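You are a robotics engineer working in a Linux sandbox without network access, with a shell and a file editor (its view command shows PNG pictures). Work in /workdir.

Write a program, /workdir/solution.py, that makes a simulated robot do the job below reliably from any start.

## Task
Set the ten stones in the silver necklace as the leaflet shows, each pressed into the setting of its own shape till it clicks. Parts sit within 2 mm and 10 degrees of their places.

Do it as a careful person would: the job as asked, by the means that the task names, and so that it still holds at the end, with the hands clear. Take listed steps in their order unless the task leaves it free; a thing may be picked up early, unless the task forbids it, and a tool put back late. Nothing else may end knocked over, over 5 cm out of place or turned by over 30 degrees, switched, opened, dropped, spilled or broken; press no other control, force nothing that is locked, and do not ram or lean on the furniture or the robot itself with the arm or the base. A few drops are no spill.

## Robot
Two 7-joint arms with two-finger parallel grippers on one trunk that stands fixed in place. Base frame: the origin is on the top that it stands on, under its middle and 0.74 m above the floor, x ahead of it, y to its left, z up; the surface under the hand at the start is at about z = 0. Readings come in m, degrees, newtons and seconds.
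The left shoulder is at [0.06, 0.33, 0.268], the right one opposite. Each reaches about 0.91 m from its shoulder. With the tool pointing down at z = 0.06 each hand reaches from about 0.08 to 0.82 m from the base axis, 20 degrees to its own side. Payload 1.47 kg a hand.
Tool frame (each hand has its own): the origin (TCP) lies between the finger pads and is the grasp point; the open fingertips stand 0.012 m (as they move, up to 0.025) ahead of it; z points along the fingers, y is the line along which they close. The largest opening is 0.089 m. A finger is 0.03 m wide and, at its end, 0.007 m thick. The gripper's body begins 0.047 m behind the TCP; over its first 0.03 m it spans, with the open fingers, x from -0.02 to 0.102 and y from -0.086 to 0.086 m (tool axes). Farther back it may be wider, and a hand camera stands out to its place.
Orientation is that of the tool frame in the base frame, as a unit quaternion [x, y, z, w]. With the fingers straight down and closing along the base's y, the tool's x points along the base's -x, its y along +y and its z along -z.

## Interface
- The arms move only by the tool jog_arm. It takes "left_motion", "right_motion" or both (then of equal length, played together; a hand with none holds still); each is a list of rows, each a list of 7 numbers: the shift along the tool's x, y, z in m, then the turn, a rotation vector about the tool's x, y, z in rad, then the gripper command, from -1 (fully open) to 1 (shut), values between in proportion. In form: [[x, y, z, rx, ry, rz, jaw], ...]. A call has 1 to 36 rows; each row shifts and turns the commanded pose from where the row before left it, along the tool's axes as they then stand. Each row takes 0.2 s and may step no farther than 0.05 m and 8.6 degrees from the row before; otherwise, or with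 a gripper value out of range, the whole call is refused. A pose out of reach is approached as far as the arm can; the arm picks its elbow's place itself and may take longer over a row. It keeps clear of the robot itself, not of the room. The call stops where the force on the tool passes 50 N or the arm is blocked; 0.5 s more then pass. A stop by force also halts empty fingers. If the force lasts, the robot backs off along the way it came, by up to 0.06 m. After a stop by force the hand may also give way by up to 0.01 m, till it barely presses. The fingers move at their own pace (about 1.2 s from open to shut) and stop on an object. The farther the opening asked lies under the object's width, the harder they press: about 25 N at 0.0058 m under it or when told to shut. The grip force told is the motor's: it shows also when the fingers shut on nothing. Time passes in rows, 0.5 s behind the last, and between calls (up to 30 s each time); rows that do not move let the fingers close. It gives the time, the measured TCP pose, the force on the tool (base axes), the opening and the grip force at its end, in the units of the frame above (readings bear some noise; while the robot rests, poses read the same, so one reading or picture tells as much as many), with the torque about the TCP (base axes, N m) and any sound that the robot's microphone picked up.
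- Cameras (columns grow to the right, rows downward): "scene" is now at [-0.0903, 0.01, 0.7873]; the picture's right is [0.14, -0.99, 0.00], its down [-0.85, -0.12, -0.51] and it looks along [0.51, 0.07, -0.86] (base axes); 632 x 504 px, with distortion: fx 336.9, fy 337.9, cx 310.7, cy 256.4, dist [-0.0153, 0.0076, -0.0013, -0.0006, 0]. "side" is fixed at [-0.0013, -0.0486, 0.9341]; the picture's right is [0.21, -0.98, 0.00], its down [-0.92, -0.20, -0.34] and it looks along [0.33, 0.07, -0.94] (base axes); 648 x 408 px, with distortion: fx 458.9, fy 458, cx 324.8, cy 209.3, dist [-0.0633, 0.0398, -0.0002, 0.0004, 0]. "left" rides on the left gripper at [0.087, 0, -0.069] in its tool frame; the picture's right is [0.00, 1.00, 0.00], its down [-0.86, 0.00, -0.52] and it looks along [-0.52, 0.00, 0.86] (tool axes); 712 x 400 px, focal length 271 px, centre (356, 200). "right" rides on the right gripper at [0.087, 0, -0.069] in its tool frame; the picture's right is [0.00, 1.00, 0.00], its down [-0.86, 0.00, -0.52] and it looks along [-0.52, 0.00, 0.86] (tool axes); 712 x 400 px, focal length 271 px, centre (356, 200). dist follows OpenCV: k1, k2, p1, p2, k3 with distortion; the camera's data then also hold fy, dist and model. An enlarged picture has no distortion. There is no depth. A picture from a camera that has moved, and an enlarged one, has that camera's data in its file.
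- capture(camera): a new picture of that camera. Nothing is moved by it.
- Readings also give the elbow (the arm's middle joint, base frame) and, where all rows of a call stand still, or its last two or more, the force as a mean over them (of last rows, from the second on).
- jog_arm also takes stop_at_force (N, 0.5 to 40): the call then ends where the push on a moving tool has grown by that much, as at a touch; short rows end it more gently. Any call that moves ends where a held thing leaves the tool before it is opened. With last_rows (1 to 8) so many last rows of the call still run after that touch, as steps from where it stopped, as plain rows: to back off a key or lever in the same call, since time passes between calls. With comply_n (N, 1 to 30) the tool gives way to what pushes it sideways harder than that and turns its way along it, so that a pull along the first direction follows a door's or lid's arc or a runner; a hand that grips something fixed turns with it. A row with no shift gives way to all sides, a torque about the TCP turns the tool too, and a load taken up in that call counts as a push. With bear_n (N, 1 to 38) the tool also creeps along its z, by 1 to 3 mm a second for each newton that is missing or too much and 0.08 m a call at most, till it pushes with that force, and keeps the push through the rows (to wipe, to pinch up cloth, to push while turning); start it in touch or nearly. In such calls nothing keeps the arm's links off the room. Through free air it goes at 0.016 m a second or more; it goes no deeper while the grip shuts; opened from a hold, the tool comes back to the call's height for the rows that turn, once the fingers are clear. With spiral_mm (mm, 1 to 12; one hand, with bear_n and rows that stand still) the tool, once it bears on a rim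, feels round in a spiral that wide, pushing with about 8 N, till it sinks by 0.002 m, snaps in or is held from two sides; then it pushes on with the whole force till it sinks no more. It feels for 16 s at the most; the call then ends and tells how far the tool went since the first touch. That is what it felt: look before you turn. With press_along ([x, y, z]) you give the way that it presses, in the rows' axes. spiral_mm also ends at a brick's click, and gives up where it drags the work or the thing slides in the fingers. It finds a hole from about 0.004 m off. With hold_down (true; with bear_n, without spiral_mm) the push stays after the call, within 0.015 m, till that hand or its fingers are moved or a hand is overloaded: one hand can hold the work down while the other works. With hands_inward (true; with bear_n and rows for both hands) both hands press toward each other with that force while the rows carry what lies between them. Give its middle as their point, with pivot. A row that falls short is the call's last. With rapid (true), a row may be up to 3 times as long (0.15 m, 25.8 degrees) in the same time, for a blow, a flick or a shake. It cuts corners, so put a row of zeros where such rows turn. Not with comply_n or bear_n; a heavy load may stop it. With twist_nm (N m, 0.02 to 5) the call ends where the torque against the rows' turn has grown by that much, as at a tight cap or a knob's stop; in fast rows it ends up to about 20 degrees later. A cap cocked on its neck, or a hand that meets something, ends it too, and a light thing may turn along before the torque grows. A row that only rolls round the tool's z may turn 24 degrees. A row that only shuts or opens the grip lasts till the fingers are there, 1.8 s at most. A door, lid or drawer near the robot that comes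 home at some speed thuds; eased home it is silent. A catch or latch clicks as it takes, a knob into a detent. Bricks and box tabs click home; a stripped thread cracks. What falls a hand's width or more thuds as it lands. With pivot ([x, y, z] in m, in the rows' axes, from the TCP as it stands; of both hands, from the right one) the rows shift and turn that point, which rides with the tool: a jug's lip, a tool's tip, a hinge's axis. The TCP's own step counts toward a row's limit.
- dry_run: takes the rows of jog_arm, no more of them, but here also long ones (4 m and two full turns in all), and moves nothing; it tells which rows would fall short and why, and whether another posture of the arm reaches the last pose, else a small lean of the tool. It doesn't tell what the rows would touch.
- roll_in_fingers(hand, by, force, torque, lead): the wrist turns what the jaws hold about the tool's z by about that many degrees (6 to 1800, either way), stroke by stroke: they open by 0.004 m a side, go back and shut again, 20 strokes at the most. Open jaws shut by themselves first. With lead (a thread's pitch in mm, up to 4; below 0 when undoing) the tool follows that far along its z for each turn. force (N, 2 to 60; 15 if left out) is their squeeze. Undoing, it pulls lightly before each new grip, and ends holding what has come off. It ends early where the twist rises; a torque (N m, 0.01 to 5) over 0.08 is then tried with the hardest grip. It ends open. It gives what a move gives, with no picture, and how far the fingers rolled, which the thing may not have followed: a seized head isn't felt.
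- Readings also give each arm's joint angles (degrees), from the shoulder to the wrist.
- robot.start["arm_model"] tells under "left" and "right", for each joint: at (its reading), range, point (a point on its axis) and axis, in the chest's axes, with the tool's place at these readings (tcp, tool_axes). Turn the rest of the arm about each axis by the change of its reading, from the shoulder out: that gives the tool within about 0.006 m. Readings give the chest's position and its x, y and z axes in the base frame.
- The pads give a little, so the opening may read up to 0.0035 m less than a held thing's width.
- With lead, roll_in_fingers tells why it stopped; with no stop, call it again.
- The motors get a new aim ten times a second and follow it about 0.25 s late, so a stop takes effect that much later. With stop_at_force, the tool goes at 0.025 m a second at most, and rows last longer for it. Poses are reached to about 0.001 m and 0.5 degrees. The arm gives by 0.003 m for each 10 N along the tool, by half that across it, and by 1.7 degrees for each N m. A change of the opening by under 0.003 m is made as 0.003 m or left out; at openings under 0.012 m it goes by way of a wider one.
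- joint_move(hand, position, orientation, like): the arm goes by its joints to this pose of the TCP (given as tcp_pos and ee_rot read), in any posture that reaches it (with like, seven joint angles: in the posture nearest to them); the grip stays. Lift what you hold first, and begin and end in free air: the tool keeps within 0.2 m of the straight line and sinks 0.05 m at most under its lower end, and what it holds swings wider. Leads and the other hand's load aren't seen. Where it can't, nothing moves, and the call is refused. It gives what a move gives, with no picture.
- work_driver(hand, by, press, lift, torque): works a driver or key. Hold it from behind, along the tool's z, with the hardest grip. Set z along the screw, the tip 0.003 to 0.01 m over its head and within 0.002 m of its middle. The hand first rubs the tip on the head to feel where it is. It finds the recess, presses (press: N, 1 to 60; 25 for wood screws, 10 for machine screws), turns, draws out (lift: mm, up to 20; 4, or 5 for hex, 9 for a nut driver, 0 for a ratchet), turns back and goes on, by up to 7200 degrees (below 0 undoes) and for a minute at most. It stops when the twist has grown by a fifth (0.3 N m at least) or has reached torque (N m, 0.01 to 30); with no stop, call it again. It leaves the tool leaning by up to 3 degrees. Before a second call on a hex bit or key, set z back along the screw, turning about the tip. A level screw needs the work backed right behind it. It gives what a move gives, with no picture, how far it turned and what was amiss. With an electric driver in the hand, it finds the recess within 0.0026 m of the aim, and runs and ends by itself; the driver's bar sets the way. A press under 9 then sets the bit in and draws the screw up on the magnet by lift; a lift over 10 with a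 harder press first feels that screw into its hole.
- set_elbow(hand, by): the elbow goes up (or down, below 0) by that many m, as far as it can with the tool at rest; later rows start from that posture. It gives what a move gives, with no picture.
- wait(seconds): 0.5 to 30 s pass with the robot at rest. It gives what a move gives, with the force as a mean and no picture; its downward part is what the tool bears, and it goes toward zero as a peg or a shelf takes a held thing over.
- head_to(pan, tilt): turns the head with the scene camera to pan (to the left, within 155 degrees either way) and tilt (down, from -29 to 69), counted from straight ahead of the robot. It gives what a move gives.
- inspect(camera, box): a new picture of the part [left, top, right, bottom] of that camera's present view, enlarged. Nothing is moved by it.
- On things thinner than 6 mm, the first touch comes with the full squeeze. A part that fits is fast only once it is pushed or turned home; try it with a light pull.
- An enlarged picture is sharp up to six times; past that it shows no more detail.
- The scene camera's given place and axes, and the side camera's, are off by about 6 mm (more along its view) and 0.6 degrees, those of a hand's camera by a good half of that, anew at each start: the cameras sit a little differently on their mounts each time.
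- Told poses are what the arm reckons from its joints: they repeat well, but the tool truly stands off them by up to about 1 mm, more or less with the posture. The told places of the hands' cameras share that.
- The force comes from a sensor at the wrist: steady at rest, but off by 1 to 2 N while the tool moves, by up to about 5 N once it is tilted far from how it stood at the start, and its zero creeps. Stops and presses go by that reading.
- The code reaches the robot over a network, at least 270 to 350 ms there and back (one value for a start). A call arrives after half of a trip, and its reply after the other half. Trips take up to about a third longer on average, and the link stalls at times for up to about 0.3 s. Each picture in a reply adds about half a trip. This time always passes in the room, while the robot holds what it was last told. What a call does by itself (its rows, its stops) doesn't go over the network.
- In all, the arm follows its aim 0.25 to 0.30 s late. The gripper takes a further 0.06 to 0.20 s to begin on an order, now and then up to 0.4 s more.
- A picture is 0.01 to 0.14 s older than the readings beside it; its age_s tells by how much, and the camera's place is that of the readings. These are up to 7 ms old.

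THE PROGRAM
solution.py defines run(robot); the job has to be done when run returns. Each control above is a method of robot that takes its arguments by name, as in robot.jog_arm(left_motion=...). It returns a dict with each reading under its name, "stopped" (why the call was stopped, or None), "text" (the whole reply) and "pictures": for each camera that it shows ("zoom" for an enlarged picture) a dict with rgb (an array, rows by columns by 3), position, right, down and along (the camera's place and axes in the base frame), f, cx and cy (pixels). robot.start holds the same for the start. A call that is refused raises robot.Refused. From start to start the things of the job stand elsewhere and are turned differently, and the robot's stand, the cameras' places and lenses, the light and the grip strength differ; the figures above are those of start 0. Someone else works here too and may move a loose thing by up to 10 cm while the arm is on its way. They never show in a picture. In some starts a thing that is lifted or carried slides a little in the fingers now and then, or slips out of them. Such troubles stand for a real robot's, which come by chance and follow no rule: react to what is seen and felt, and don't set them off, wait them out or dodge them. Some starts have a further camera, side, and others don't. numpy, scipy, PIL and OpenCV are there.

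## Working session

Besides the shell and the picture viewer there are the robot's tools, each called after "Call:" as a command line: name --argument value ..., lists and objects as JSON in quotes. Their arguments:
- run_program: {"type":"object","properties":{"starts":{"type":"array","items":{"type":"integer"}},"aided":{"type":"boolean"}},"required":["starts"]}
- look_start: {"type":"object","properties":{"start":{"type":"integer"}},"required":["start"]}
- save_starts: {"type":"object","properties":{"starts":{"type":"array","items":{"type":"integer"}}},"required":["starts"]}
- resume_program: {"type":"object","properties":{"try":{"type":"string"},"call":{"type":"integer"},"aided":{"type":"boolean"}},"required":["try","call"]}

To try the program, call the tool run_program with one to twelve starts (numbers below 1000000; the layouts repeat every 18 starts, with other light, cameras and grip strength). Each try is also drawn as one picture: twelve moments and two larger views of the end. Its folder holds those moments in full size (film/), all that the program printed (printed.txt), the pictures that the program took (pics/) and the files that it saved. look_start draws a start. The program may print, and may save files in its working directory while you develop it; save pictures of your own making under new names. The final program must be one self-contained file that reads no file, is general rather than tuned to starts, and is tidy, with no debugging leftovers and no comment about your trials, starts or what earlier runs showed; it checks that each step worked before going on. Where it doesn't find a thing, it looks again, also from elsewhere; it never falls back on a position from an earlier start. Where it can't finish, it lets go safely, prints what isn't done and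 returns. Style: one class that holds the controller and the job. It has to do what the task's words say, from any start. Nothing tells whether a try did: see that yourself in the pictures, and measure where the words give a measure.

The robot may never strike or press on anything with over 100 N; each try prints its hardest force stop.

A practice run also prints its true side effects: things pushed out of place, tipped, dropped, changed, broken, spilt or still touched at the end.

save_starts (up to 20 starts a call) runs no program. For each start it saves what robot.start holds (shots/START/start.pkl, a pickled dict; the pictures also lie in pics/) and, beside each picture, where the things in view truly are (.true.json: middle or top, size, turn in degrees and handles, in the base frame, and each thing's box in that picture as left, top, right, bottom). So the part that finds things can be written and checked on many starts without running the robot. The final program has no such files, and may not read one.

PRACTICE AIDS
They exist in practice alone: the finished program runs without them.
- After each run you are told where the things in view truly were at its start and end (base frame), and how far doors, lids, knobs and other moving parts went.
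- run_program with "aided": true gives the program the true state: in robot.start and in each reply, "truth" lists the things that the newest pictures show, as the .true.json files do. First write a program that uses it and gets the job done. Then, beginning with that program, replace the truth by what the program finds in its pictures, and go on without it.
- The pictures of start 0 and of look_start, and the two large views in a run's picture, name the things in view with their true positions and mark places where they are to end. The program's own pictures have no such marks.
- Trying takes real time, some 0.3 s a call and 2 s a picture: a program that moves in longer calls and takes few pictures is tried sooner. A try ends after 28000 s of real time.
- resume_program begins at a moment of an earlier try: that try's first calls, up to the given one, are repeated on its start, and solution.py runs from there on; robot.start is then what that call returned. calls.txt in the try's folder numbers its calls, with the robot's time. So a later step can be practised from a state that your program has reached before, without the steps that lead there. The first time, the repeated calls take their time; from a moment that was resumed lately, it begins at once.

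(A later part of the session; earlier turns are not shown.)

```bash
cd /workdir; ls; wc -l parts/*.py; cat parts/50_grasp.py
```

```text
__pycache__
build.sh
collect.py
dev.py
dev_resume.py
dev_solution.py
devrun.py
e_doc.py
e_first.py
e_ins.py
e_pad.py
e_shove.py
e_tidy.py
e_white.py
ed.py
fitneck.py
fits.pkl
job.py
job_v3.py
kin.py
ksim.py
lg.sh
lib.py
mont.py
mounts.pkl
ortho.py
padviews.pkl
parts
parts_v1
parts_v2
pics
resume.json
runs
sb.sh
shots
show.py
showd.py
solution.py
start0
t_cal.py
t_cal2.py
t_col.py
t_first.py
t_grasp.py
t_hand.py
t_hover.py
t_mast.py
t_moved.py
t_neck.py
t_neck2.py
t_pad.py
t_park.py
t_park2.py
t_plan.py
t_plan2.py
t_reach.py
t_shape.py
t_show.py
t_side.py
t_slide.py
t_slide2.py
t_slidestat.py
t_st.py
t_sur.py
t_view.py
t_z.py
v
  189 parts/00_head.py
  247 parts/10_motion.py
   53 parts/20_camera.py
   51 parts/25_room.py
  165 parts/30_necklace.py
  166 parts/40_stones.py
  102 parts/45_survey.py
  198 parts/50_grasp.py
  174 parts/55_find.py
  275 parts/60_job.py
 1620 total
    # ------------------------------------------------------------ planning a grasp

    @staticmethod
    def finger_points(width, gap):
        """Points of both fingers, in the tool frame, on their way between holding a width and standing off it."""
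        plate = [(x, 0) for x in range(-12, 13, 3)]
        plate += [(side * x, up) for side in (1, -1) for x, up in ((14.1, 0.9), (15, 3), (15, 7), (15, 12), (15, 19))]
        points = [(x, out, up) for x, up in plate for out in np.linspace(0, (gap + FINGER_THICKNESS) / MM, 4)]
        points += [(x, gap / MM + out, up) for x in (-8, 0, 8) for out, up in ((13.5, 9), (18, 22), (24, 32))]
        points = np.array(points) * [MM, MM, -MM] + [0, width / 2, TIP]
        return np.vstack([points, points * [1, -1, 1]])

    def floor_finder(self, middle, margin, spots):
        """A function that tells how low the TCP may go at some places with the gripper clear of everything."""
        near, far = self.relief(middle, margin, spots), self.relief(middle, 0.018, spots)
        corners = TOOL_CORNERS[TOOL_CORNERS[:, 2] < 0]
        body = np.vstack([(corners[:i + 1] + corner) / 2 for i, corner in enumerate(corners)])

        def floor(places, tool, fingers):
            return np.max([(height(places[:, None] + points) + room - points[:, 2]).max(1) for height, points, room in
                           ((near, fingers @ tool.T, 1.2 * MM), (far, body @ tool.T, 5 * MM))], 0)
        return floor

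    def others(self, stone):
        """The loose stones beside this one."""
        return [spot for spot in self.spots if np.linalg.norm(spot.at - self.middle(stone)) > 0.012]

    @staticmethod
    def tilt(axes):
        return np.arccos(np.clip(axes[..., 2, 2], -1, 1))

    @staticmethod
    def lost_width(points, places, tool):
        """How much narrower a stone is where the pads cover it, with their rims left out more and more."""
        x, y, z = np.moveaxis((points - places[:, None]) @ tool, -1, 0)
        inside = np.minimum(FINGER_HALF_WIDTH - np.abs(x), TIP - z) - 1.4 * MM
        covered = inside > np.array([0.5, 2, 3.5, 5])[:, None, None] * MM
        return np.minimum(np.ptp(y[0]) - np.where(covered, y, -1).max(2) + np.where(covered, y, 1).min(2), 3 * MM)

    def grasps(self, stone, pitches, offsets, lowest):
        """Ways to take a stone with the fingers closing level and their tips no lower than this."""
        points = stone.place + stone.kind.edges[:, 0] @ stone.axes.T
        middle = self.middle(stone)
        floors = [(cost, self.floor_finder(middle, margin * MM, self.others(stone)))
                  for cost, margin in ((0, 4.5), (1, 3), (3, 1.5))]
        lead = stone.axes[:, 2] if np.sin(self.tilt(stone.axes)) > 0.15 else stone.axes[:, 0]
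        cone = np.array([(np.cos(a) * np.sin(b), np.cos(b), np.sin(a) * np.sin(b))
                         for a in np.arange(0, 360, 45) * DEG for b in np.array([0, 7, 14, 21]) * DEG])
        found = []
        for heading in np.arctan2(lead[1], lead[0]) + np.arange(0, 360, 7.5) * DEG:
            level = pointing_down(heading)
            across = (points - middle) @ level[:, 1]
            width = np.ptp(across)
            play = width - np.ptp(self.solid(stone) @ level @ cone.T, axis=0).min()
            sides = points[np.abs(across - (across.max() + across.min()) / 2) > width / 2 - 1.5 * MM]
            centre = middle + level[:, 1] * (across.max() + across.min()) / 2
            fingers = self.finger_points(width, JAW_GAP)
            for pitch in pitches:
                tool = pointing_down(heading, pitch)
                places = centre + (offsets - TIP * np.sin(pitch))[:, None] * level[:, 0]
                for tight, floor in floors:
                    places[:, 2] = np.maximum(floor(places, tool, fingers), lowest - (fingers @ tool[2]).min())
                    lost = self.lost_width(sides, places, tool)
                    costs = tight + (play + lost.sum(0) / 2 + 0.1 * np.abs(offsets)) / MM + abs(pitch) / (25 * DEG)
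                    found += [Record(pose=(places[i].copy(), tool), heading=heading, pitch=pitch, width=width,
                                     play=play, cost=costs[i], release=None)
                              for i in np.flatnonzero(lost[1] < 0.6 * MM)]
        return found

    @staticmethod
    def in_tool(stone, pose):
        place, tool = pose
        return Record(kind=stone.kind, place=(stone.place - place) @ tool, axes=tool.T @ stone.axes)

    @staticmethod
    def in_base(held, pose):
        place, tool = pose
        return Record(kind=held.kind, place=place + tool @ held.place, axes=tool @ held.axes)

    def seat_poses(self, held, width, setting, floors):
        """The upright tool poses that put a held stone into a setting, and what each costs.

        It is better to keep away from the other stones, and to have the camera where it sees the collar."""
        turned = np.arctan2(held.axes[1, 0], held.axes[0, 0])
        fingers, poses, costs = self.finger_points(width, 1.8 * MM), [], []
        for angle in np.linspace(0, 2 * np.pi, min(held.kind.turns, 24), endpoint=False):
            tool = pointing_down(self.necklace.yaw + angle + turned)
            place = self.placed(self.necklace, setting.place + SEAT * UP) - tool @ held.place
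            poses.append((place, tool))
            tight = [cost for cost, floor in floors if floor(place[None], tool, fingers)[0] < place[2] + 3 * MM]
            past_collar = setting.place[0] + CAMERA_PLACE[0] * np.cos(angle + turned) - 0.04
            costs.append(min(tight, default=np.inf) + 25 * max(past_collar, 0))
        return poses, np.array(costs)

    def seat_floors(self, setting):
        """How low the TCP may go round a setting with less and less margin, and what each margin costs."""
        return [(cost, self.floor_finder(self.mouth(setting), margin * MM, self.spots))
                for cost, margin in ((0, 3), (1, 2), (3, 1), (8, 0))]

    def rest_poses(self, held, width, pitch):
        """The tool poses of one pitch that put a held stone down inside the collar, and what each costs."""
        spots = [spot for spot in self.spots if self.outside(self.necklace, spot.at) < 0]
        floor = self.floor_finder(self.necklace.middle, 5 * MM, spots)
        fingers, poses, costs = self.finger_points(width, 7 * MM), [], []
        targets = self.placed(self.necklace, RESTING_PLACES)
        crowding = [sum(max(0, 0.04 - np.linalg.norm(spot.at - target)) for spot in spots) for target in targets]
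        for heading in np.arange(0, 360, 15) * DEG:
            tool = pointing_down(heading, pitch)
            places = targets - tool @ self.middle(held)
            wanted = BOARD_TOP - min((self.solid(held) @ tool[2]).min(), (fingers @ tool[2]).min() - 1.2 * MM)
            places[:, 2] = np.maximum(floor(places, tool, fingers), wanted)
            poses += [(place, tool) for place in places]
            costs += list((places[:, 2] - wanted + crowding) / MM + (RESTING_PLACES[:, 1] != 0))
        return poses, np.array(costs)

    def best_grasp(self, grasps, releases):
        """The grasp, and the hand for it, that costs least with the arm's way to it and to its release; or None."""
        cheapest = {}
        for grasp in sorted(grasps, key=lambda grasp: grasp.cost):
            cheapest.setdefault((grasp.heading, grasp.pitch), grasp)
        grasps, plans = list(cheapest.values()), []
        for hand in HANDS:
            for first in range(0, len(grasps), 100):
                batch = grasps[first:first + 100]
                costs = self.postures_for(hand, [grasp.pose for grasp in batch])[1] + [grasp.cost for grasp in batch]
                for index in np.argsort(costs)[:min(6, np.isfinite(costs).sum())]:
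                    poses, penalties = releases(batch[index])
                    cost = costs[index] + (self.postures_for(hand, poses)[1] + penalties).min()
                    plans += [Record(**{**vars(batch[index]), "hand": hand, "cost": cost})] * int(cost < np.inf)
                if any(plan.hand == hand for plan in plans):
                    break
        return min(plans, key=lambda plan: plan.cost, default=None)

    def grasp_to_set(self, stone, setting):
        """An upright grip on the stone's wall that leaves its foot free and fits between the set stones; or None."""
        floors, tips = self.seat_floors(setting), stone.place[2] + 3.2 * MM

        def releases(grasp):
            return self.seat_poses(self.in_tool(stone, grasp.pose), grasp.width, setting, floors)
        grasps = self.grasps(stone, [0], np.arange(-8, 9, 2) * MM, tips)
        return self.best_grasp([grasp for grasp in grasps if grasp.play < 0.4 * MM and grasp.cost < 6], releases)

    @staticmethod
    def work_left(cosine):
        """What it costs to let go of a stone at a tilt, given by its cosine: it falls on its base, side or crown."""
        tilt = np.arccos(np.clip(cosine, -1, 1)) / DEG
        return np.interp(tilt, [0, 25, 40, 50, 90, 100, 115, 180], [0, 1.5, 7, 16, 14, 15, 30, 32])

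    def grasp_to_turn(self, stone):
        """A grip, and a pitch to let go at, that leave a stone upright inside the collar, or nearer to that."""
        pitches = np.arange(-30, 61, 10) * DEG
        ups = np.array([pointing_down(0, pitch)[2] for pitch in pitches])
        grasps = self.grasps(stone, pitches, np.arange(-14, 15, 2) * MM, self.solid(stone)[:, 2].min() + 1.2 * MM)
        tips = (self.finger_points(0, 0) @ ups.T).min(0) - 1.2 * MM
        inside = np.linalg.norm(self.placed(self.necklace, RESTING_PLACES) - self.middle(stone), axis=1).min() < 0.025
        worst = max(self.work_left(stone.axes[2, 2]) - 1, 7) if inside else np.inf
        for grasp in grasps:
            held = self.in_tool(stone, grasp.pose)
            drops = np.maximum((self.solid(held) @ ups.T).min(0) - tips, 0)
            left = self.work_left(ups @ held.axes[:, 2])
            costs = np.where(left < worst, left + 0.5 * drops / MM + np.abs(pitches) / (25 * DEG), np.inf)
            grasp.cost, grasp.release = grasp.cost + costs.min(), pitches[costs.argmin()]
        return self.best_grasp([grasp for grasp in grasps if grasp.cost < np.inf], lambda grasp: self.rest_poses(
            self.in_tool(stone, grasp.pose), grasp.width, grasp.release))

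    def plan_grasp(self, stone, setting):
        """A grip that sets the stone at once, unless laying it inside the collar first is much the better way.

        None if no grip gets the stone any further."""
        plans = [self.grasp_to_set(stone, setting)] if stone.upright and stone.kind is setting.kind else []
        if not any(plan and plan.cost < DETOUR_COST for plan in plans):
            plans.append(self.grasp_to_turn(stone))
        return min(filter(None, plans), key=lambda plan: plan.cost + DETOUR_COST * (plan.release is not None),
                   default=None)

    def shoves(self, stone):
        """Ways to push a stone to more room with shut fingers. One on its side is pushed over onto its base."""
        solid, middle, others = self.solid(stone), self.middle(stone), self.others(stone)
        foot, top = solid[:, 2].min(), solid[:, 2].max()
        floor, fingers = self.floor_finder(middle, 1.5 * MM, others), self.finger_points(0, 0)
        under, around = self.relief(middle, 0, others), self.relief(middle, 0.02, others)
        on_side = abs(self.tilt(stone.axes) - 90 * DEG) < 15 * DEG
        wanted, found = SHUT_TIP + (top - 4 * MM if on_side else foot + 3 * MM), []
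        for heading in np.arange(0, 360, 15) * DEG:
            way = turn(heading * UP)[:, 0]
            steps = np.linspace(0, SHOVE, 13)[:, None] * way
            bumps = (under(solid + steps[:, None]) - solid[:, 2]).max(1)
            end = middle + steps[-1]
            cost = ((bumps.max() - max(bumps[0], 0)) / MM + (around(end) - under(end)) / (4 * MM)
                    + abs(under(end) - foot) / (3 * MM) + 15 * on_side * (way @ stone.axes[:, 2]))
            for side, reach in zip((0, 90, 180, 270), (FINGER_HALF_WIDTH, FINGER_THICKNESS) * 2):
                tool = pointing_down(heading + side * DEG)
                start = middle + way * (((solid - middle) @ way).min() - reach - 4 * MM)
                start[2] = max(floor(start + steps, tool, fingers).max(), wanted)
                if start[2] - SHUT_TIP < top - 2.5 * MM:
                    found.append(Record(pose=(start, tool), way=way, cost=cost + (start[2] - wanted + reach / 4) / MM))
        return found
```

```bash
cd /workdir; cat parts/60_job.py
```

```text
    # ------------------------------------------------------------------- handling

    def pick(self, stone, grasp):
        """Takes a stone and lifts it; self.held then tells how it lies in the tool frame."""
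        hand, name = grasp.hand, stone.kind.name
        self.use(hand)
        self.set_opening(hand, grasp.width + 2 * JAW_GAP)
        self.travel(hand, [grasp.pose])
        seen = self.refit(hand, stone, 3 * MM, 4 * DEG)
        shift = (self.middle(seen) - self.middle(stone)) * [1, 1, 0]
        if np.linalg.norm(shift) > 3.5 * MM or seen.support < 0.5:
            raise Setback(f"the {name} has moved")
        place = grasp.pose[0] + shift
        touched = self.glide(hand, place + 0.018 * UP, stop_at_force=4) or self.steer(hand, place)
        if np.linalg.norm(self.pose(hand)[0] - place) > 2 * MM:
            self.unreached[hand].append(above(grasp.pose))
            raise Setback(f"the fingers do not get down beside the {name}")
        if touched:
            self.glide(hand, self.pose(hand)[0] + 0.7 * MM * UP)
        self.set_opening(hand, 0)
        width = self.state[hand + "_width"]
        if not grasp.width - grasp.play - 3.5 * MM < width < grasp.width + 2 * MM:
            self.set_opening(hand, grasp.width + 2 * JAW_GAP)
            raise Setback(f"the fingers did not close on the {name}")
        held = self.in_tool(seen, self.pose(hand))
        reach = self.solid(held)[:, 1]
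        held.place[1] -= (reach.max() + reach.min()) / 2
        held.width = width
        self.held, self.clicked = held, False
        self.forget(stone.kind, self.middle(stone))

    def lift(self, hand):
        """Lifts the held stone. Tells whether it came along; if it is fast, it is left where it is."""
        if self.glide(hand, self.aim[hand][0] + 6 * MM * UP, step=2 * MM, stop_at_force=4):
            self.let_go(hand, 1.8 * MM)
            return False
        self.rise(hand)
        self.check_hold(hand)
        return True

    def check_hold(self, hand):
        if self.state[hand + "_width"] < EMPTY_GRIP:
            name, self.held = self.held.kind.name, None
            raise Setback(f"the {name} slipped out of the fingers")

    def let_go(self, hand, gap):
        """Opens the fingers by a gap on each side and draws them up. Gives the stone as it was left."""
        stone = self.in_base(self.held, self.pose(hand))
        self.set_opening(hand, max(self.state[hand + "_width"], EMPTY_GRIP) + 2 * gap)
        self.held = None
        self.spots.append(Record(kind=stone.kind, at=self.middle(stone)))
        self.rise(hand)
        return stone

    def put_down(self, hand, pitch):
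        """Lays the held stone inside the collar."""
        poses, penalties = self.rest_poses(self.held, self.held.width, pitch)
        place, _ = poses[self.travel(hand, poses, penalties)]
        self.check_hold(hand)
        if self.glide(hand, place - 0.5 * MM * UP, stop_at_force=3):
            self.glide(hand, self.pose(hand)[0] + 0.3 * MM * UP)
        self.check_hold(hand)
        self.let_go(hand, 7 * MM)

    def shove(self, stone):
        """Pushes a stone that no grip can help, so that it comes to lie otherwise."""
        shoves = self.shoves(stone)
        if not shoves:
            raise Setback(f"the {stone.kind.name} can be neither gripped nor pushed")
        poses, costs = [shove.pose for shove in shoves], np.array([shove.cost for shove in shoves])
        hand = min(HANDS, key=lambda hand: (self.postures_for(hand, poses)[1] + costs).min())
        self.use(hand)
        self.set_opening(hand, 0)
        shove = shoves[self.travel(hand, poses, costs)]
        if self.steer(hand, shove.pose[0]):
            raise Setback(f"the fingers do not get down beside the {stone.kind.name}")
        self.steer(hand, shove.pose[0] + SHOVE * shove.way, force=4)
        pushed = max((self.pose(hand)[0] - shove.pose[0]) @ shove.way - 4 * MM, 0)
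        self.rise(hand)
        self.forget(stone.kind, self.middle(stone))
        self.spots.append(Record(kind=stone.kind, at=self.middle(stone) + pushed * shove.way))

    def measure_slide(self, hand):
        """Corrects how the stone lies in the fingers. Its colour spills on the pads, so only edges count."""
        pose = self.pose(hand)
        stone = self.in_base(self.held, pose)
        view = self.look(hand, self.middle(stone), (0.04, 0.04, 0.02))
        view.gradients = self.gradients(view)

        def slid(shift, pitch):
            return self.shifted(stone, np.r_[pose[1][:, 0] * shift * MM, pose[1][:, 1] * pitch * DEG])

        def support(shift, pitch):
            edges = self.stone_edges(view, slid(shift, pitch), 0.25 * MM)
            crosswise = edges.lengths * unit(edges.normals)[:, 1] ** 2
            return np.average(edges.strength, weights=crosswise) - 0.012 * abs(shift) - 0.01 * abs(pitch)
        best, shift, pitch = max((support(shift, pitch), shift, pitch)
                                 for shift in np.arange(-6, 6.1, 0.25) for pitch in range(-12, 13, 4))
        if best < 0.45 or abs(pitch) > 4:
            raise Setback(f"the {stone.kind.name} has turned in the fingers")
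        seen = self.in_tool(slid(shift * min(abs(shift) / 1.2, 1), pitch), pose)
        self.held.place, self.held.axes = seen.place, seen.axes

    def insert(self, hand, setting):
        """Carries the held stone to its setting and stands it in the rim."""
        poses, penalties = self.seat_poses(self.held, self.held.width, setting, self.seat_floors(setting))
        index = self.travel(hand, poses, penalties)
        self.check_hold(hand)
        try:
            self.necklace = self.fit_necklace(self.look(hand, self.mouth(setting), (0.16, 0.16, 0)), 0.012)[0]
        except Setback:
            self.find_again(hand)
            raise
        self.measure_slide(hand)
        place, tool = self.seat_poses(self.held, self.held.width, setting, [])[0][index]
        place = place - self.necklace.rise * UP
        self.glide(hand, place + 0.012 * UP, tool, stop_at_force=4)
        self.steer(hand, place + 4 * MM * UP, tool)
        self.steer(hand, place - 1.7 * MM * UP, tool, force=11)
        self.check_hold(hand)
        if self.pose(hand)[0][2] > place[2] + 1.3 * MM and not self.clicked:
            raise Setback(f"the {setting.kind.name} does not enter its setting")
        self.glide(hand, self.pose(hand)[0])
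        return self.let_go(hand, 1.8 * MM)

    def seated(self, stone, setting):
        """Whether a stone stands in a setting, ready to be pressed."""
        twist = np.arctan2(stone.axes[1, 0], stone.axes[0, 0]) - self.necklace.yaw
        return (stone.kind is setting.kind and np.linalg.norm((stone.place - self.mouth(setting))[:2]) < 2 * MM
                and self.tilt(stone.axes) < 10 * DEG
                and abs(wrap(twist * stone.kind.turns)) / stone.kind.turns < 9 * DEG)

    def press(self, hand, setting):
        """Presses on the stone with shut fingers till it clicks."""
        kind, setting.presses = setting.kind, setting.presses + 1
        top = np.r_[self.placed(self.necklace, setting.place + kind.middle * 0.7)[:2], SEAT + kind.height + SHUT_TIP]
        self.set_opening(hand, 0)
        if np.linalg.norm((self.aim[hand][0] - top)[:2]) > 0.02:
            self.travel(hand, stands(top, [(0, 0)], TRAVEL_HEIGHT))
        self.glide(hand, top + 8 * MM * UP, stop_at_force=4)
        if not self.steer(hand, top - 3 * MM * UP) or self.pose(hand)[0][2] > top[2] + 3 * MM:
            raise Setback(f"the {kind.name} is not felt in its setting")
        inward = unit((self.arms[hand].points[0] - top) * [1, 1, 0]) @ self.aim[hand][1]
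        for force, ease in PRESSES:
            self.jog(hand, np.outer(np.arange(8) < 3, [*inward * ease / 3, 0, 0, 0]), bear_n=force)
            if self.clicked:
                break
        self.aim[hand] = self.pose(hand)
        self.rise(hand)
        if not self.clicked:
            raise Setback(f"the {kind.name} did not click")
        self.finish(setting)

    def finish(self, setting):
        setting.done, self.clicked = True, False
        self.forget(setting.kind, self.mouth(setting))

    # -------------------------------------------------------------------- the job

    def get_ready(self):
        """Finds the necklace, the room and the pads, and measures the hands' cameras."""
        self.recover()
        self.clear_view()
        overview, rough = self.find_necklace(), self.necklace.middle
        self.measure_room(overview)
        self.spots = [spot for spot in self.spot_stones(overview) if self.outside(self.necklace, spot.at) < 0]
        for hand in HANDS:
            self.use(hand)
            self.measure_height(hand)
            self.calibrate(hand)
            overview.place = overview.told[0] + np.r_[self.necklace.middle - rough, 0]
            self.measure_room(overview)
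            self.insist(self.find_pad, hand)

    def look_round(self):
        """Looks anew for the necklace, the pads and the stones."""
        self.recover()
        self.spots, self.false_spots = [], []
        for hand in HANDS:
            self.use(hand)
            self.find_again(hand)
            self.find_pad(hand)

    def work_on(self, setting):
        """One round: the nearest stone of the right kind is set, or is first laid so that it can be."""
        mouth = self.mouth(setting)
        self.recover()
        self.search(setting.kind)
        spots = [spot for spot in self.spots
                 if spot.kind is setting.kind or np.linalg.norm((spot.at - mouth)[:2]) < spot.kind.radius + 0.012]
        if not spots:
            self.false_spots = []
            raise Setback(f"no {setting.kind.name} is found")
        spot = min(spots, key=lambda spot: np.linalg.norm(spot.at - mouth))
        hand = self.handiest([stands(spot.at, *TOP_VIEW), stands(spot.at, *SIDE_VIEW)],
                             *(stands(place, [(0, 0)], place[2] + 0.022) for place in (spot.at, mouth)))
        self.use(hand)
        stone = self.examine(hand, spot)
        if self.seated(stone, setting) and setting.presses % 3 < 2:
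            return self.press(hand, setting)
        setting.presses = 0
        grasp = self.plan_grasp(stone, setting)
        if grasp is None:
            return self.shove(stone)
        self.pick(stone, grasp)
        if not self.lift(grasp.hand):
            if self.seated(stone, setting):
                self.finish(setting)
        elif grasp.release is not None:
            self.put_down(grasp.hand, grasp.release)
        elif self.seated(self.refit(grasp.hand, self.insert(grasp.hand, setting), 2 * MM, 4 * DEG), setting):
            self.press(grasp.hand, setting)

    def recover(self):
        """Lifts the working hand clear and lays down what it holds."""
        hand = self.busy_hand
        if hand:
            self.aim[hand] = self.pose(hand)
            self.rise(hand)
        if self.held and self.state[hand + "_width"] > EMPTY_GRIP:
            self.put_down(hand, 0)
        self.held = None

    def attempt(self, step, *arguments):
        """Does a step and tells whether it worked."""
        try:
            step(*arguments)
        except (Setback, self.robot.Refused) as setback:
            print("Setback:", setback)
        except (ValueError, IndexError, ArithmeticError, cv2.error) as failed_fit:
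            print("Setback: a picture could not be made out:", failed_fit)
        else:
            return True
        return False

    def fill(self, setting):
        """Works on a setting till its stone is fast. The longer that takes, the more the choices vary."""
        setbacks, self.unreached = 0, {hand: [] for hand in HANDS}
        for attempt in range(ATTEMPTS):
            self.variety = np.clip(attempt - 3, 0, 5)
            if not self.attempt(self.work_on, setting):
                setbacks += 1
                if setbacks % 4 == 0:
                    self.attempt(self.look_round)
            if setting.done:
                break
        self.variety = 0

    def insist(self, step, *arguments):
        """Tries a step a few times, with more and more varied choices, and tells whether it worked."""
        usual = self.variety
        for more in (0, 1, 3, 5):
            self.variety = usual + more
            worked = self.attempt(step, *arguments)
            if worked:
                break
        self.variety = usual
        return worked

    def withdraw(self):
        """Leaves the working hand empty and parked."""
        self.recover()
        self.use(None)

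    def run(self):
        if self.insist(self.get_ready):
            for setting in self.settings:
                self.fill(setting)
        self.insist(self.withdraw)
        undone = [setting.kind.name for setting in self.settings if not setting.done]
        print("Not set: " + ", ".join(undone) if undone else "All ten stones are set.")


def run(robot):
    NecklaceSetter(robot).run()
```

```bash
cd /workdir; cat parts/00_head.py parts/10_motion.py
```

```text
"""Sets ten stones in a silver necklace.

The necklace is found with the head's camera and measured with those of the hands. Each stone is found by its colour,
turned upright if need be, stood in the setting of its shape and pressed with shut fingers till it clicks.
Lengths are in metres and angles in radians."""
import heapq
from types import SimpleNamespace as Record

import cv2
import numpy as np
from scipy.ndimage import gaussian_filter1d, map_coordinates
from scipy.optimize import least_squares
from scipy.spatial import ConvexHull
from scipy.spatial.transform import Rotation

MM = 1e-3
DEG = np.pi / 180
UP = np.array([0.0, 0.0, 1.0])
HANDS = ("right", "left")

# The gripper, in the tool frame.
FULL_OPENING = 0.0888
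TIP = 25.4 * MM
SHUT_TIP = 24.5 * MM
FINGER_HALF_WIDTH = 15 * MM
FINGER_THICKNESS = 7 * MM
CAMERA_PLACE = np.array([0.087, 0.0, -0.069])
TOOL_CORNERS = MM * np.array(
    [(x, side * y, z) for side in (1, -1) for x, y, z in (
        (14, 28, 24.5), (-14, 28, 24.5), (14, 64, -42), (-14, 64, -42), (-24, 60, -53),
        (60, 30, -47), (104, 28, -60), (112, 28, -100), (-55, 30, -85), (-55, 30, -122))])
TRAVEL_HEIGHT = 0.081
JOINT_WEIGHTS = np.array([1, 1, 1, 1, 0.7, 0.7, 0.4])
JAW_GAP = 3 * MM
EMPTY_GRIP = 8 * MM

# Where a thing lies along the tool's x and y, and how high the tool stands, for each kind of view.
WIDE_VIEW = [(-0.02, 0), (0.04, 0), (-0.02, 0.08), (-0.02, -0.08), (-0.1, 0)], 0.24
TOP_VIEW = [(0.04, 0), (0.08, 0), (0.04, 0.08), (0.04, -0.08), (0.08, 0.06), (0.08, -0.06), (-0.01, 0)], 0.12
SIDE_VIEW = [(-0.04, 0.125), (-0.04, -0.125)], TRAVEL_HEIGHT

WORK_MIDDLE = np.array([0.32, 0])
LEAST_MATCH = 0.45
ATTEMPTS = 30
SHOVE = 0.03
DETOUR_COST = 12
# Each press, in newtons, and how far the tool is eased toward its shoulder, as the arm gives outward under load.
PRESSES = ((27, 4 * MM), (35, 1.2 * MM))


def unit(vector):
    return vector / np.linalg.norm(vector, axis=-1, keepdims=True)


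def turn(vector):
    """The rotation matrix of a rotation vector."""
    return Rotation.from_rotvec(vector).as_matrix()


def pointing_down(yaw, pitch=0.0):
    """Tool axes with the fingers down and the camera on the side that yaw points to; pitch raises that side."""
    return turn(yaw * UP) @ np.diag([1.0, -1.0, -1.0]) @ turn([0, pitch, 0])


def stands(target, offsets, height):
    """Upright tool poses at one height from which a target lies at one of the offsets along the tool's x and y."""
    return [(np.r_[target[:2] - tool[:2, :2] @ offset, height], tool)
            for tool in map(pointing_down, np.arange(0, 360, 15) * DEG) for offset in offsets]


def above(pose):
    """A pose, raised if need be till the whole gripper is clear of the work."""
    place, tool = pose
    return place + max(0, TRAVEL_HEIGHT - SHUT_TIP - place[2] - (TOOL_CORNERS @ tool[2]).min()) * UP, tool


def wrap(angle):
    return (angle + np.pi) % (2 * np.pi) - np.pi


def oval(long, short):
    angles = np.linspace(0, 2 * np.pi, 48, endpoint=False)
    return np.c_[long * np.cos(angles), short * np.sin(angles)]


def hull(points):
    """The corners of the convex hull, anticlockwise."""
    return points[ConvexHull(points).vertices]


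def spread(corners, count):
    """Evenly spaced points round a convex outline, and its outward normals there."""
    sides = np.roll(corners, -1, 0) - corners
    lengths = np.linalg.norm(sides, axis=1)
    ends = np.cumsum(lengths)
    along = (np.arange(count) + 0.5) * ends[-1] / count
    side = np.searchsorted(ends, along)
    points = corners[side] + sides[side] * (1 - (ends[side] - along) / lengths[side])[:, None]
    return points, unit(sides[side, ::-1] * [1, -1])


def kind_of_stone(name, outline, crown, peak, turns, colour, places):
    """A stone is a straight wall on a flat base, under a crown: rings (height, size) that shrink toward x = peak.

    Its x runs from the pendant to the clasp once it is set, and it looks the same after each of so many turns.
    Its colour is the logarithm of red and of blue over green."""
    outline, peak = hull(np.array(outline, float)) * MM, np.array([peak * MM, 0])
    rings = [(0, 1 - FOOT / np.abs(outline[:, 1]).max()), (FOOT, 1)] + [(z * MM, size) for z, size in crown]
    corners = np.vstack([np.c_[peak + size * (outline - peak), np.full(len(outline), z)] for z, size in rings])
    solid = ConvexHull(corners)
    edges = []
    for face, neighbours in enumerate(solid.neighbors):
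        for other in neighbours[neighbours > face]:
            start, end = corners[np.intersect1d(solid.simplices[face], solid.simplices[other])]
            faces, count = solid.equations[[face, other], :3], int(np.linalg.norm(end - start) / (1.2 * MM)) + 1
            if faces[0] @ faces[1] < 0.9999:
                step = (end - start) / count
                edges += [(start + step * (i + 0.5), step, *faces) for i in range(count)]
    middle = np.r_[(outline.min(0) + outline.max(0)) / 2, rings[-1][0] / 2]
    return Record(name=name, outline=outline, wall=rings[2][0], height=rings[-1][0], turns=turns,
                  colour=np.array(colour), corners=corners, faces=solid.equations, triangles=solid.simplices,
                  edges=np.array(edges), middle=middle, radius=np.linalg.norm(outline - middle[:2], axis=1).max(),
                  places=[np.array([x, y, 0]) * MM for x, y in places])


def dome(wall, height):
    """The rings of a rounded crown."""
    profile = (0, 1), (0.35, 0.91), (0.65, 0.74), (0.88, 0.46), (1, 0.12)
    return [(wall + up * (height - wall), size) for up, size in profile]


# The stones in the leaflet's order, with the places of their settings on the necklace's board.
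FOOT = 0.3 * MM
KINDS = [
    kind_of_stone("turquoise", oval(15.5, 11.5), dome(7.6, 14), 0, 2, (-1.1, -0.03), [(-54.05, 0)]),
    kind_of_stone("amber", [*oval(9, 9), (17.7, 1), (17.7, -1)], dome(7.8, 13), 3, 1, (0.62, -1.5), [(-100.49, 0)]),
    kind_of_stone("amethyst", oval(11, 8), dome(8, 12), 0, 2, (0.65, 1.0), [(-43.17, 38.17), (-43.17, -38.17)]),
    kind_of_stone("jade", [(x * a, y * b) for x in (1, -1) for y in (1, -1) for a, b in ((8, 5.6), (5.6, 8))],
                  [(8, 1), (11, 0.62)], 0, 4, (-1.0, -0.9), [(-23.14, 64.77), (-23.14, -64.77)]),
    kind_of_stone("lapis", oval(9, 9)[4::8],
                  [(8.3, 1), (12, 0.62)], 0, 6, (-0.4, 1.1), [(4.15, 81.38), (4.15, -81.38)]),
    kind_of_stone("carnelian", oval(7, 7), dome(8.2, 12), 0, 48, (1.5, -0.25), [(35.3, 87.2), (35.3, -87.2)]),
]

# The necklace on its board: the collar lies between two ellipses, given by their middles and half axes.
BOARD_HALF = np.array([122.5, 125]) * MM
COLLAR_EDGES = MM * np.array([[(36.0, 0), (67.05, 74.02)], [(31.46, 0), (106.36, 101.82)]])
BOARD_TOP = 20 * MM
COLLAR_TOP = 21 * MM
SEAT = 22.8 * MM
RIM_TOP = 24.8 * MM
PAD_HALF = np.array([87.5, 62.5]) * MM
PAD_TOP = 8 * MM
LEVELS = np.array([0, PAD_TOP, BOARD_TOP, SEAT])
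RESTING_PLACES = MM * np.array([(30, 0, 0), (12, 35, 0), (12, -35, 0), (55, 32, 0), (55, -32, 0)]) + BOARD_TOP * UP
SQUARE = np.array([[1, 1], [-1, 1], [-1, -1], [1, -1]])


class Setback(Exception):
    """A step did not work; the job looks again and goes on from what it finds."""


class NecklaceSetter:
    """The controller of both arms, the finding of things in pictures, and the job."""

    def __init__(self, robot):
        self.robot = robot
        self.state = robot.start
        self.height_error = dict.fromkeys(HANDS, 0.0)
        self.arms = {hand: self.read_arm(hand) for hand in HANDS}
        self.aim = {hand: self.pose(hand) for hand in HANDS}
        self.opening = dict.fromkeys(HANDS, FULL_OPENING)
        self.mount = {}
        self.white = {}
        self.busy_hand = None
        self.room = None
        self.necklace = None
        self.pads = {}
        self.spots = []
        self.false_spots = []
        self.parked = {}
        self.unreached = {hand: [] for hand in HANDS}
        self.held = None
        self.clicked = False
        self.random = np.random.default_rng(0)
        self.variety = 0
        self.settings = [Record(kind=kind, place=place, done=False, presses=0)
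                         for kind in KINDS for place in kind.places]

    # ------------------------------------------------------------------ kinematics

    def read_arm(self, hand):
        """The joints of an arm and its tool, in the base frame, at the readings that its model names."""
        model = self.state["arm_model"][hand]
        chest, origin = np.array(self.state["chest axes"]).T, np.array(self.state["chest position"])
        axes = unit(np.array(model["axis"]) @ chest.T)
        return Record(
            at=np.radians(model["at"]), limits=np.radians(model["range"]), axes=axes,
            skew=np.array([np.cross(np.eye(3), axis) for axis in axes]),
            points=np.array(model["point"]) @ chest.T + origin, tcp=chest @ model["tcp"] + origin,
            tool=Rotation.from_matrix(chest @ np.array(model["tool_axes"]).T).as_matrix())

    def pose(self, hand):
        """The tool's place and axes."""
        return (self.state[hand + "_tcp_pos"] - self.height_error[hand] * UP,
                Rotation.from_quat(self.state[hand + "_ee_rot"]).as_matrix())

    def joints(self, hand):
        return np.radians(self.state[hand + "_joint angles"])

    def forward(self, hand, postures):
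        """For each posture: the tool's place and axes, and a point and the axis of each joint."""
        arm = self.arms[hand]
        change = (np.atleast_2d(postures) - arm.at)[..., None, None]
        count = len(change)
        rotation, shift = np.tile(np.eye(3), (count, 1, 1)), np.zeros((count, 3))
        points, axes = np.zeros((2, count, 7, 3))
        for i, skew in enumerate(arm.skew):
            points[:, i], axes[:, i] = rotation @ arm.points[i] + shift, rotation @ arm.axes[i]
            rotation = rotation @ (np.eye(3) + np.sin(change[:, i]) * skew + (1 - np.cos(change[:, i])) * (skew @ skew))
            shift = points[:, i] - rotation @ arm.points[i]
        return rotation @ arm.tcp + shift, rotation @ arm.tool, points, axes

    def inverse(self, hand, places, tools, seeds):
        """Postures near the seeds that reach the poses, and which of them truly do."""
        postures = np.array(seeds, float, ndmin=2)
        low, high = self.arms[hand].limits.T
        for _ in range(20):
            place, tool, points, axes = self.forward(hand, postures)
            miss = np.hstack([places - place, 0.3 * Rotation.from_matrix(tools @ tool.transpose(0, 2, 1)).as_rotvec()])
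            if np.abs(miss).max() < 0.02 * MM:
                break
            jacobian = np.concatenate([np.cross(axes, place[:, None] - points), 0.3 * axes], 2)
            damped = jacobian.transpose(0, 2, 1) @ jacobian + 1e-4 * np.eye(6)
            step = (jacobian @ np.linalg.solve(damped, miss[..., None]))[..., 0]
            postures += step / np.maximum(1, np.abs(step).max(1, keepdims=True) / 0.5)
            postures[:, :6] = np.clip(postures[:, :6], low[:6] + 15 * DEG, high[:6] - 15 * DEG)
        return postures, np.linalg.norm(miss, axis=1) < 0.5 * MM

    def body(self, hand, postures):
        """The moving part of the arm as balls: their middles for each posture, and their radii."""
        place, tool, points, axes = self.forward(hand, postures)
        shoulder, upper, elbow, wrist, flange = (points[:, i] for i in (1, 2, 3, 5, 6))
        bend = wrist + axes[:, 4] * ((elbow - wrist) * axes[:, 4]).sum(1, keepdims=True)
        balls = [((shoulder + upper) / 2, 0.08), (upper, 0.08), (elbow, 0.095), (bend, 0.08),
                 ((2 * bend + wrist) / 3, 0.065), ((bend + 2 * wrist) / 3, 0.065), (wrist, 0.08),
                 (flange - 0.097 * tool[..., 2], 0.06), (flange, 0.048)]
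        middles = np.concatenate([np.stack([middle for middle, _ in balls], 1),
                                  place[:, None] + TOOL_CORNERS @ tool.transpose(0, 2, 1)], 1)
        return middles, np.r_[[radius for _, radius in balls], np.zeros(len(TOOL_CORNERS))]

    def clearance(self, hand, postures):
        """For each posture, the room that is left beyond the safety margins."""
        middles, radii = self.body(hand, postures)
        x, y, z = np.moveaxis(middles, 2, 0)
        link = radii > 0
        ahead = self.room.leaflet_foot - middles[..., :2] @ self.room.leaflet_normal
        leaflet = np.maximum(0.88 * (ahead + 0.53 * z), z - 0.275)
        mast_foot = np.maximum(np.hypot(x, y) - 0.055, z - 0.07)
        mast_plate = np.linalg.norm(middles - np.clip(middles, (-0.11, -0.025, 0.07), (0.08, 0.025, 0.105)), axis=2)
        mast_post = np.hypot(x - np.clip(x, -0.1, -0.01 - 0.1 * np.maximum(z - 0.1, 0)), y) - 0.03
        gaps = [self.room.wall - y - 0.025, ahead + 0.19, leaflet - 0.008 - 0.012 * link,
                np.where(link, z - 0.04, 1.0), mast_foot - 0.02, mast_plate - 0.015, mast_post - 0.02]
        for name, arm in self.arms.items():
            column = np.maximum(np.hypot(x - arm.points[0, 0], y - arm.points[0, 1]) - 0.085, z - 0.36)
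            gaps.append(np.where((name != hand) | (np.arange(len(radii)) > 5), column, 1.0))
            if name != hand:
                others, sizes = self.body(name, self.parked.get(name, self.joints(name)))
                apart = np.linalg.norm(middles[:, :, None] - others[0], axis=3) - sizes
                gaps.append(apart.min(2) - 0.04)
        return (np.min(gaps, 0) - radii).min(1)

    def strain(self, hand, postures):
        """How awkward each posture is; infinite where it is not safe."""
        limits = self.arms[hand].limits
        reach = (postures - limits.mean(1)) / (np.diff(limits)[:, 0] / 2)
        room = self.clearance(hand, postures)
        cost = (2 * (reach ** 6).sum(1) + 0.15 * postures[:, 2] ** 2 + 0.15 * postures[:, 4] ** 2
                + 2 * np.maximum(0, 35 * DEG - postures[:, 3]) + 3 * np.maximum(0, 1 - room / 0.04) ** 2)
        return np.where((room > 0) & (np.abs(postures[:, 6]) < 150 * DEG), cost, np.inf)

    def postures_for(self, hand, poses):
        """For each pose, the best posture above it from which it is reached, and what it costs to go there."""
        places, tools = (np.array(part) for part in zip(*poses))
        arm, now = self.arms[hand], self.joints(hand)
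        offset = places - 0.2 * tools[..., 2] - arm.points[0]
        bearing = np.arctan2(offset[:, 1], offset[:, 0])
        swivels = np.radians([-100, -75, -50, -25, 0, 25, 50, 75, 100])
        seeds = np.tile([0, -10 * DEG, 0, 110 * DEG, 0, 80 * DEG, 0], (len(poses), len(swivels) + 1, 1))
        seeds[:, 1:, 0] = arm.axes[0, 2] * bearing[:, None] - swivels
        seeds[:, 1:, 2] = swivels
        seeds[:, 0] = now
        each, seeds = seeds.shape[1], seeds.reshape(-1, 7)
        highs = np.repeat([above(pose)[0] for pose in poses], each, 0)
        places, tools = places.repeat(each, 0), tools.repeat(each, 0)
        _, facing, _, axes = self.forward(hand, seeds)
        seeds[:, 6] += (Rotation.from_matrix(tools @ facing.transpose(0, 2, 1)).as_rotvec() * axes[:, 6]).sum(1)
        postures, reached = self.inverse(hand, places, tools, seeds)
        postures[:, 6] = wrap(postures[:, 6])
        cost = np.where(reached, self.strain(hand, postures), np.inf)
        low = np.isfinite(cost) & (highs[:, 2] > places[:, 2])
        if low.any():
            postures[low], reached = self.inverse(hand, highs[low], tools[low], postures[low])
            cost[low] = np.maximum(cost[low], np.where(reached, self.strain(hand, postures[low]), np.inf))
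        for place, tool in self.unreached[hand]:
            cost += 20 * ((np.linalg.norm(highs - place, axis=1) < 0.03) & ((tools * tool).sum((1, 2)) > 2.8))
        cost = (cost + 0.5 * np.linalg.norm((postures - now) * JOINT_WEIGHTS, axis=1)).reshape(-1, each)
        best = cost.argmin(1) + each * np.arange(len(poses))
        return postures[best], cost.min(1) + self.variety * self.random.random(len(poses))

    def leg(self, hand, start, end):
        """Short joint moves that lead from one posture to another clear of everything, or None."""
        count = int(np.abs(end - start)[:6].max() / (30 * DEG)) + 1
        stops = np.linspace(start, end, count + 1)
        places, tools = self.forward(hand, stops)[:2]
        places[:, 2] = np.linspace(places[0, 2], places[-1, 2], count + 1)
        level, reached = self.inverse(hand, places, tools, stops)
        stops[reached] = level[reached]
        path = np.concatenate([np.linspace(a, b, 16) for a, b in zip(stops, stops[1:])])
        room = self.clearance(hand, path)
        middles, radii = self.body(hand, path)
        lowest = (middles[..., 2] - radii).min(1)
        if room.min() < min(room[0], 0) - 4 * MM or lowest.min() < min(lowest[0] - MM, 0.046):
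            return None
        return list(stops[1:])

    def detours(self, hand, start, end):
        """Safe postures for a way to lead over: both ends drawn in and up, and others all round."""
        places, tools = self.forward(hand, [start, end])[:2]
        inward = unit(np.array([0.2, 0, 0]) - places * [1, 0.3, 0])
        places = np.vstack([places + lift * UP + draw * inward
                            for lift, draw in ((0.03, 0), (0.06, 0.05), (0.12, 0), (0.12, 0.1), (0.25, 0.05))])
        raised, reached = self.inverse(hand, places, np.tile(tools, (5, 1, 1)), [start, end] * 5)
        strays = np.linspace(start, end, 300) + self.random.normal(0, 30 * DEG, (300, 7))
        places, tools = self.forward(hand, strays)[:2]
        strays = strays[(places[:, 2] > 0.12) & (tools[:, 2, 2] < -0.3) & (self.strain(hand, strays) < 4)]
        raised = raised[reached & (self.clearance(hand, raised) > 0)]
        return np.vstack([raised, self.random.permutation(strays)[:40]])

    def route(self, hand, goal):
        """Short joint moves to a posture: straight if that way is free, else by a short detour; or None."""
        now = self.joints(hand)
        straight = self.leg(hand, now, goal)
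        if straight:
            return straight
        nodes = np.vstack([now, goal, self.detours(hand, now, goal)])
        lengths = np.linalg.norm((nodes[:, None] - nodes) * JOINT_WEIGHTS, axis=2) + 0.2
        lengths[1, 1] = 0
        ways, untried = {}, [(0, 0, 0, 0)]
        while untried and 1 not in ways:
            _, length, start, end = heapq.heappop(untried)
            stops = None if end in ways else self.leg(hand, nodes[start], nodes[end]) if end else []
            if stops is not None:
                ways[end] = ways.get(start, []) + stops
                for other, step in enumerate(lengths[end]):
                    heapq.heappush(untried, (length + step + 1.5 * lengths[other, 1], length + step, end, other))
        return ways.get(1)

    # ---------------------------------------------------------------------- moving

    def travel(self, hand, poses, penalties=0.0):
        """Goes through free air to the handiest of the poses, or above it if it is low, and tells which one."""
        postures, cost = self.postures_for(hand, poses)
        cost = cost + penalties
        for index in np.argsort(cost)[:min(5, np.isfinite(cost).sum())]:
            stops = self.route(hand, postures[index])
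            if stops and self.follow(hand, stops, above(poses[index])):
                return index
            self.unreached[hand].append(above(poses[index]))
        raise Setback(f"the {hand} arm finds no free way")

    def follow(self, hand, stops, goal):
        """Moves through the postures to the goal pose. Tells whether the robot took all of the moves."""
        poses = list(zip(*self.forward(hand, stops)[:2]))
        poses[-1] = goal
        for posture, (place, tool) in zip(stops, poses):
            try:
                self.state = self.robot.joint_move(
                    hand=hand, position=(place + self.height_error[hand] * UP).tolist(),
                    orientation=Rotation.from_matrix(tool).as_quat().tolist(), like=np.degrees(posture).tolist())
            except self.robot.Refused:
                return False
            self.aim[hand] = self.pose(hand) if self.state["stopped"] else (place, tool)
            if self.state["stopped"]:
                raise Setback(f"the {hand} arm was stopped: {str(self.state['stopped']).split(';')[0]}")
        return True

    def jog(self, hand, rows, **options):
        """Plays rows with the present opening, and listens for a click. Tells why it was stopped, if it was."""
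        jaw = float(np.clip(1 - 2 * self.opening[hand] / FULL_OPENING, -1, 1))
        rows = [[*map(float, row), jaw] for row in rows]
        self.state = self.robot.jog_arm(**{hand + "_motion": rows}, **options)
        self.clicked |= any("heard" in line and ("snap" in line or "click" in line)
                            for line in self.state["text"].splitlines())
        return self.state["stopped"]

    def glide(self, hand, place, tool=None, step=0.03, **options):
        """A short straight move. Tells why it was stopped, if it was."""
        start, facing = self.aim[hand]
        tool = facing if tool is None else tool
        spin = Rotation.from_matrix(facing.T @ tool).as_rotvec()
        count = min(int(max(np.linalg.norm(place - start) / step, np.linalg.norm(spin) / (7 * DEG))) + 1, 36)
        rows = [[*(facing @ turn(spin * i / count)).T @ (place - start) / count, *spin / count] for i in range(count)]
        stopped = self.jog(hand, rows, **options)
        self.aim[hand] = self.pose(hand) if stopped else (np.array(place), tool)
        return stopped

    def steer(self, hand, place, tool=None, force=3):
        """A slow move that makes up for the tool's lag behind its aim. Tells if it ended at a touch."""
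        lag = (self.aim[hand][0] - self.pose(hand)[0]) * [1, 1, 0]
        return self.glide(hand, place + lag, tool, step=4 * MM, stop_at_force=force)

    def rise(self, hand):
        """Takes the hand straight up till it is clear of the work."""
        place = above(self.aim[hand])[0]
        if place[2] > self.aim[hand][0][2] + 0.1 * MM:
            self.glide(hand, place, step=0.012)

    def set_opening(self, hand, opening):
        self.opening[hand] = opening
        self.jog(hand, np.zeros((1, 6)))

    def park(self, hand):
        """Takes the hand up and to its own side, out of the other's way and of the head's view."""
        side = np.sign(self.arms[hand].points[0, 1])
        spots = [(0.33, side * y, z) for y in (0.5, 0.42, 0.36) for z in (0.5, 0.42)]
        poses = [(np.array(spot), pointing_down(yaw)) for spot in spots for yaw in np.radians([-45, 0, 45])]
        self.travel(hand, poses, np.array([-10 * abs(place[1]) - 3 * place[2] for place, _ in poses]))
        self.parked[hand] = self.joints(hand)

    def use(self, hand):
        """Makes this hand the working one, or none, and parks the one that worked before."""
        if self.busy_hand not in (None, hand):
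            self.park(self.busy_hand)
        self.busy_hand = hand
```

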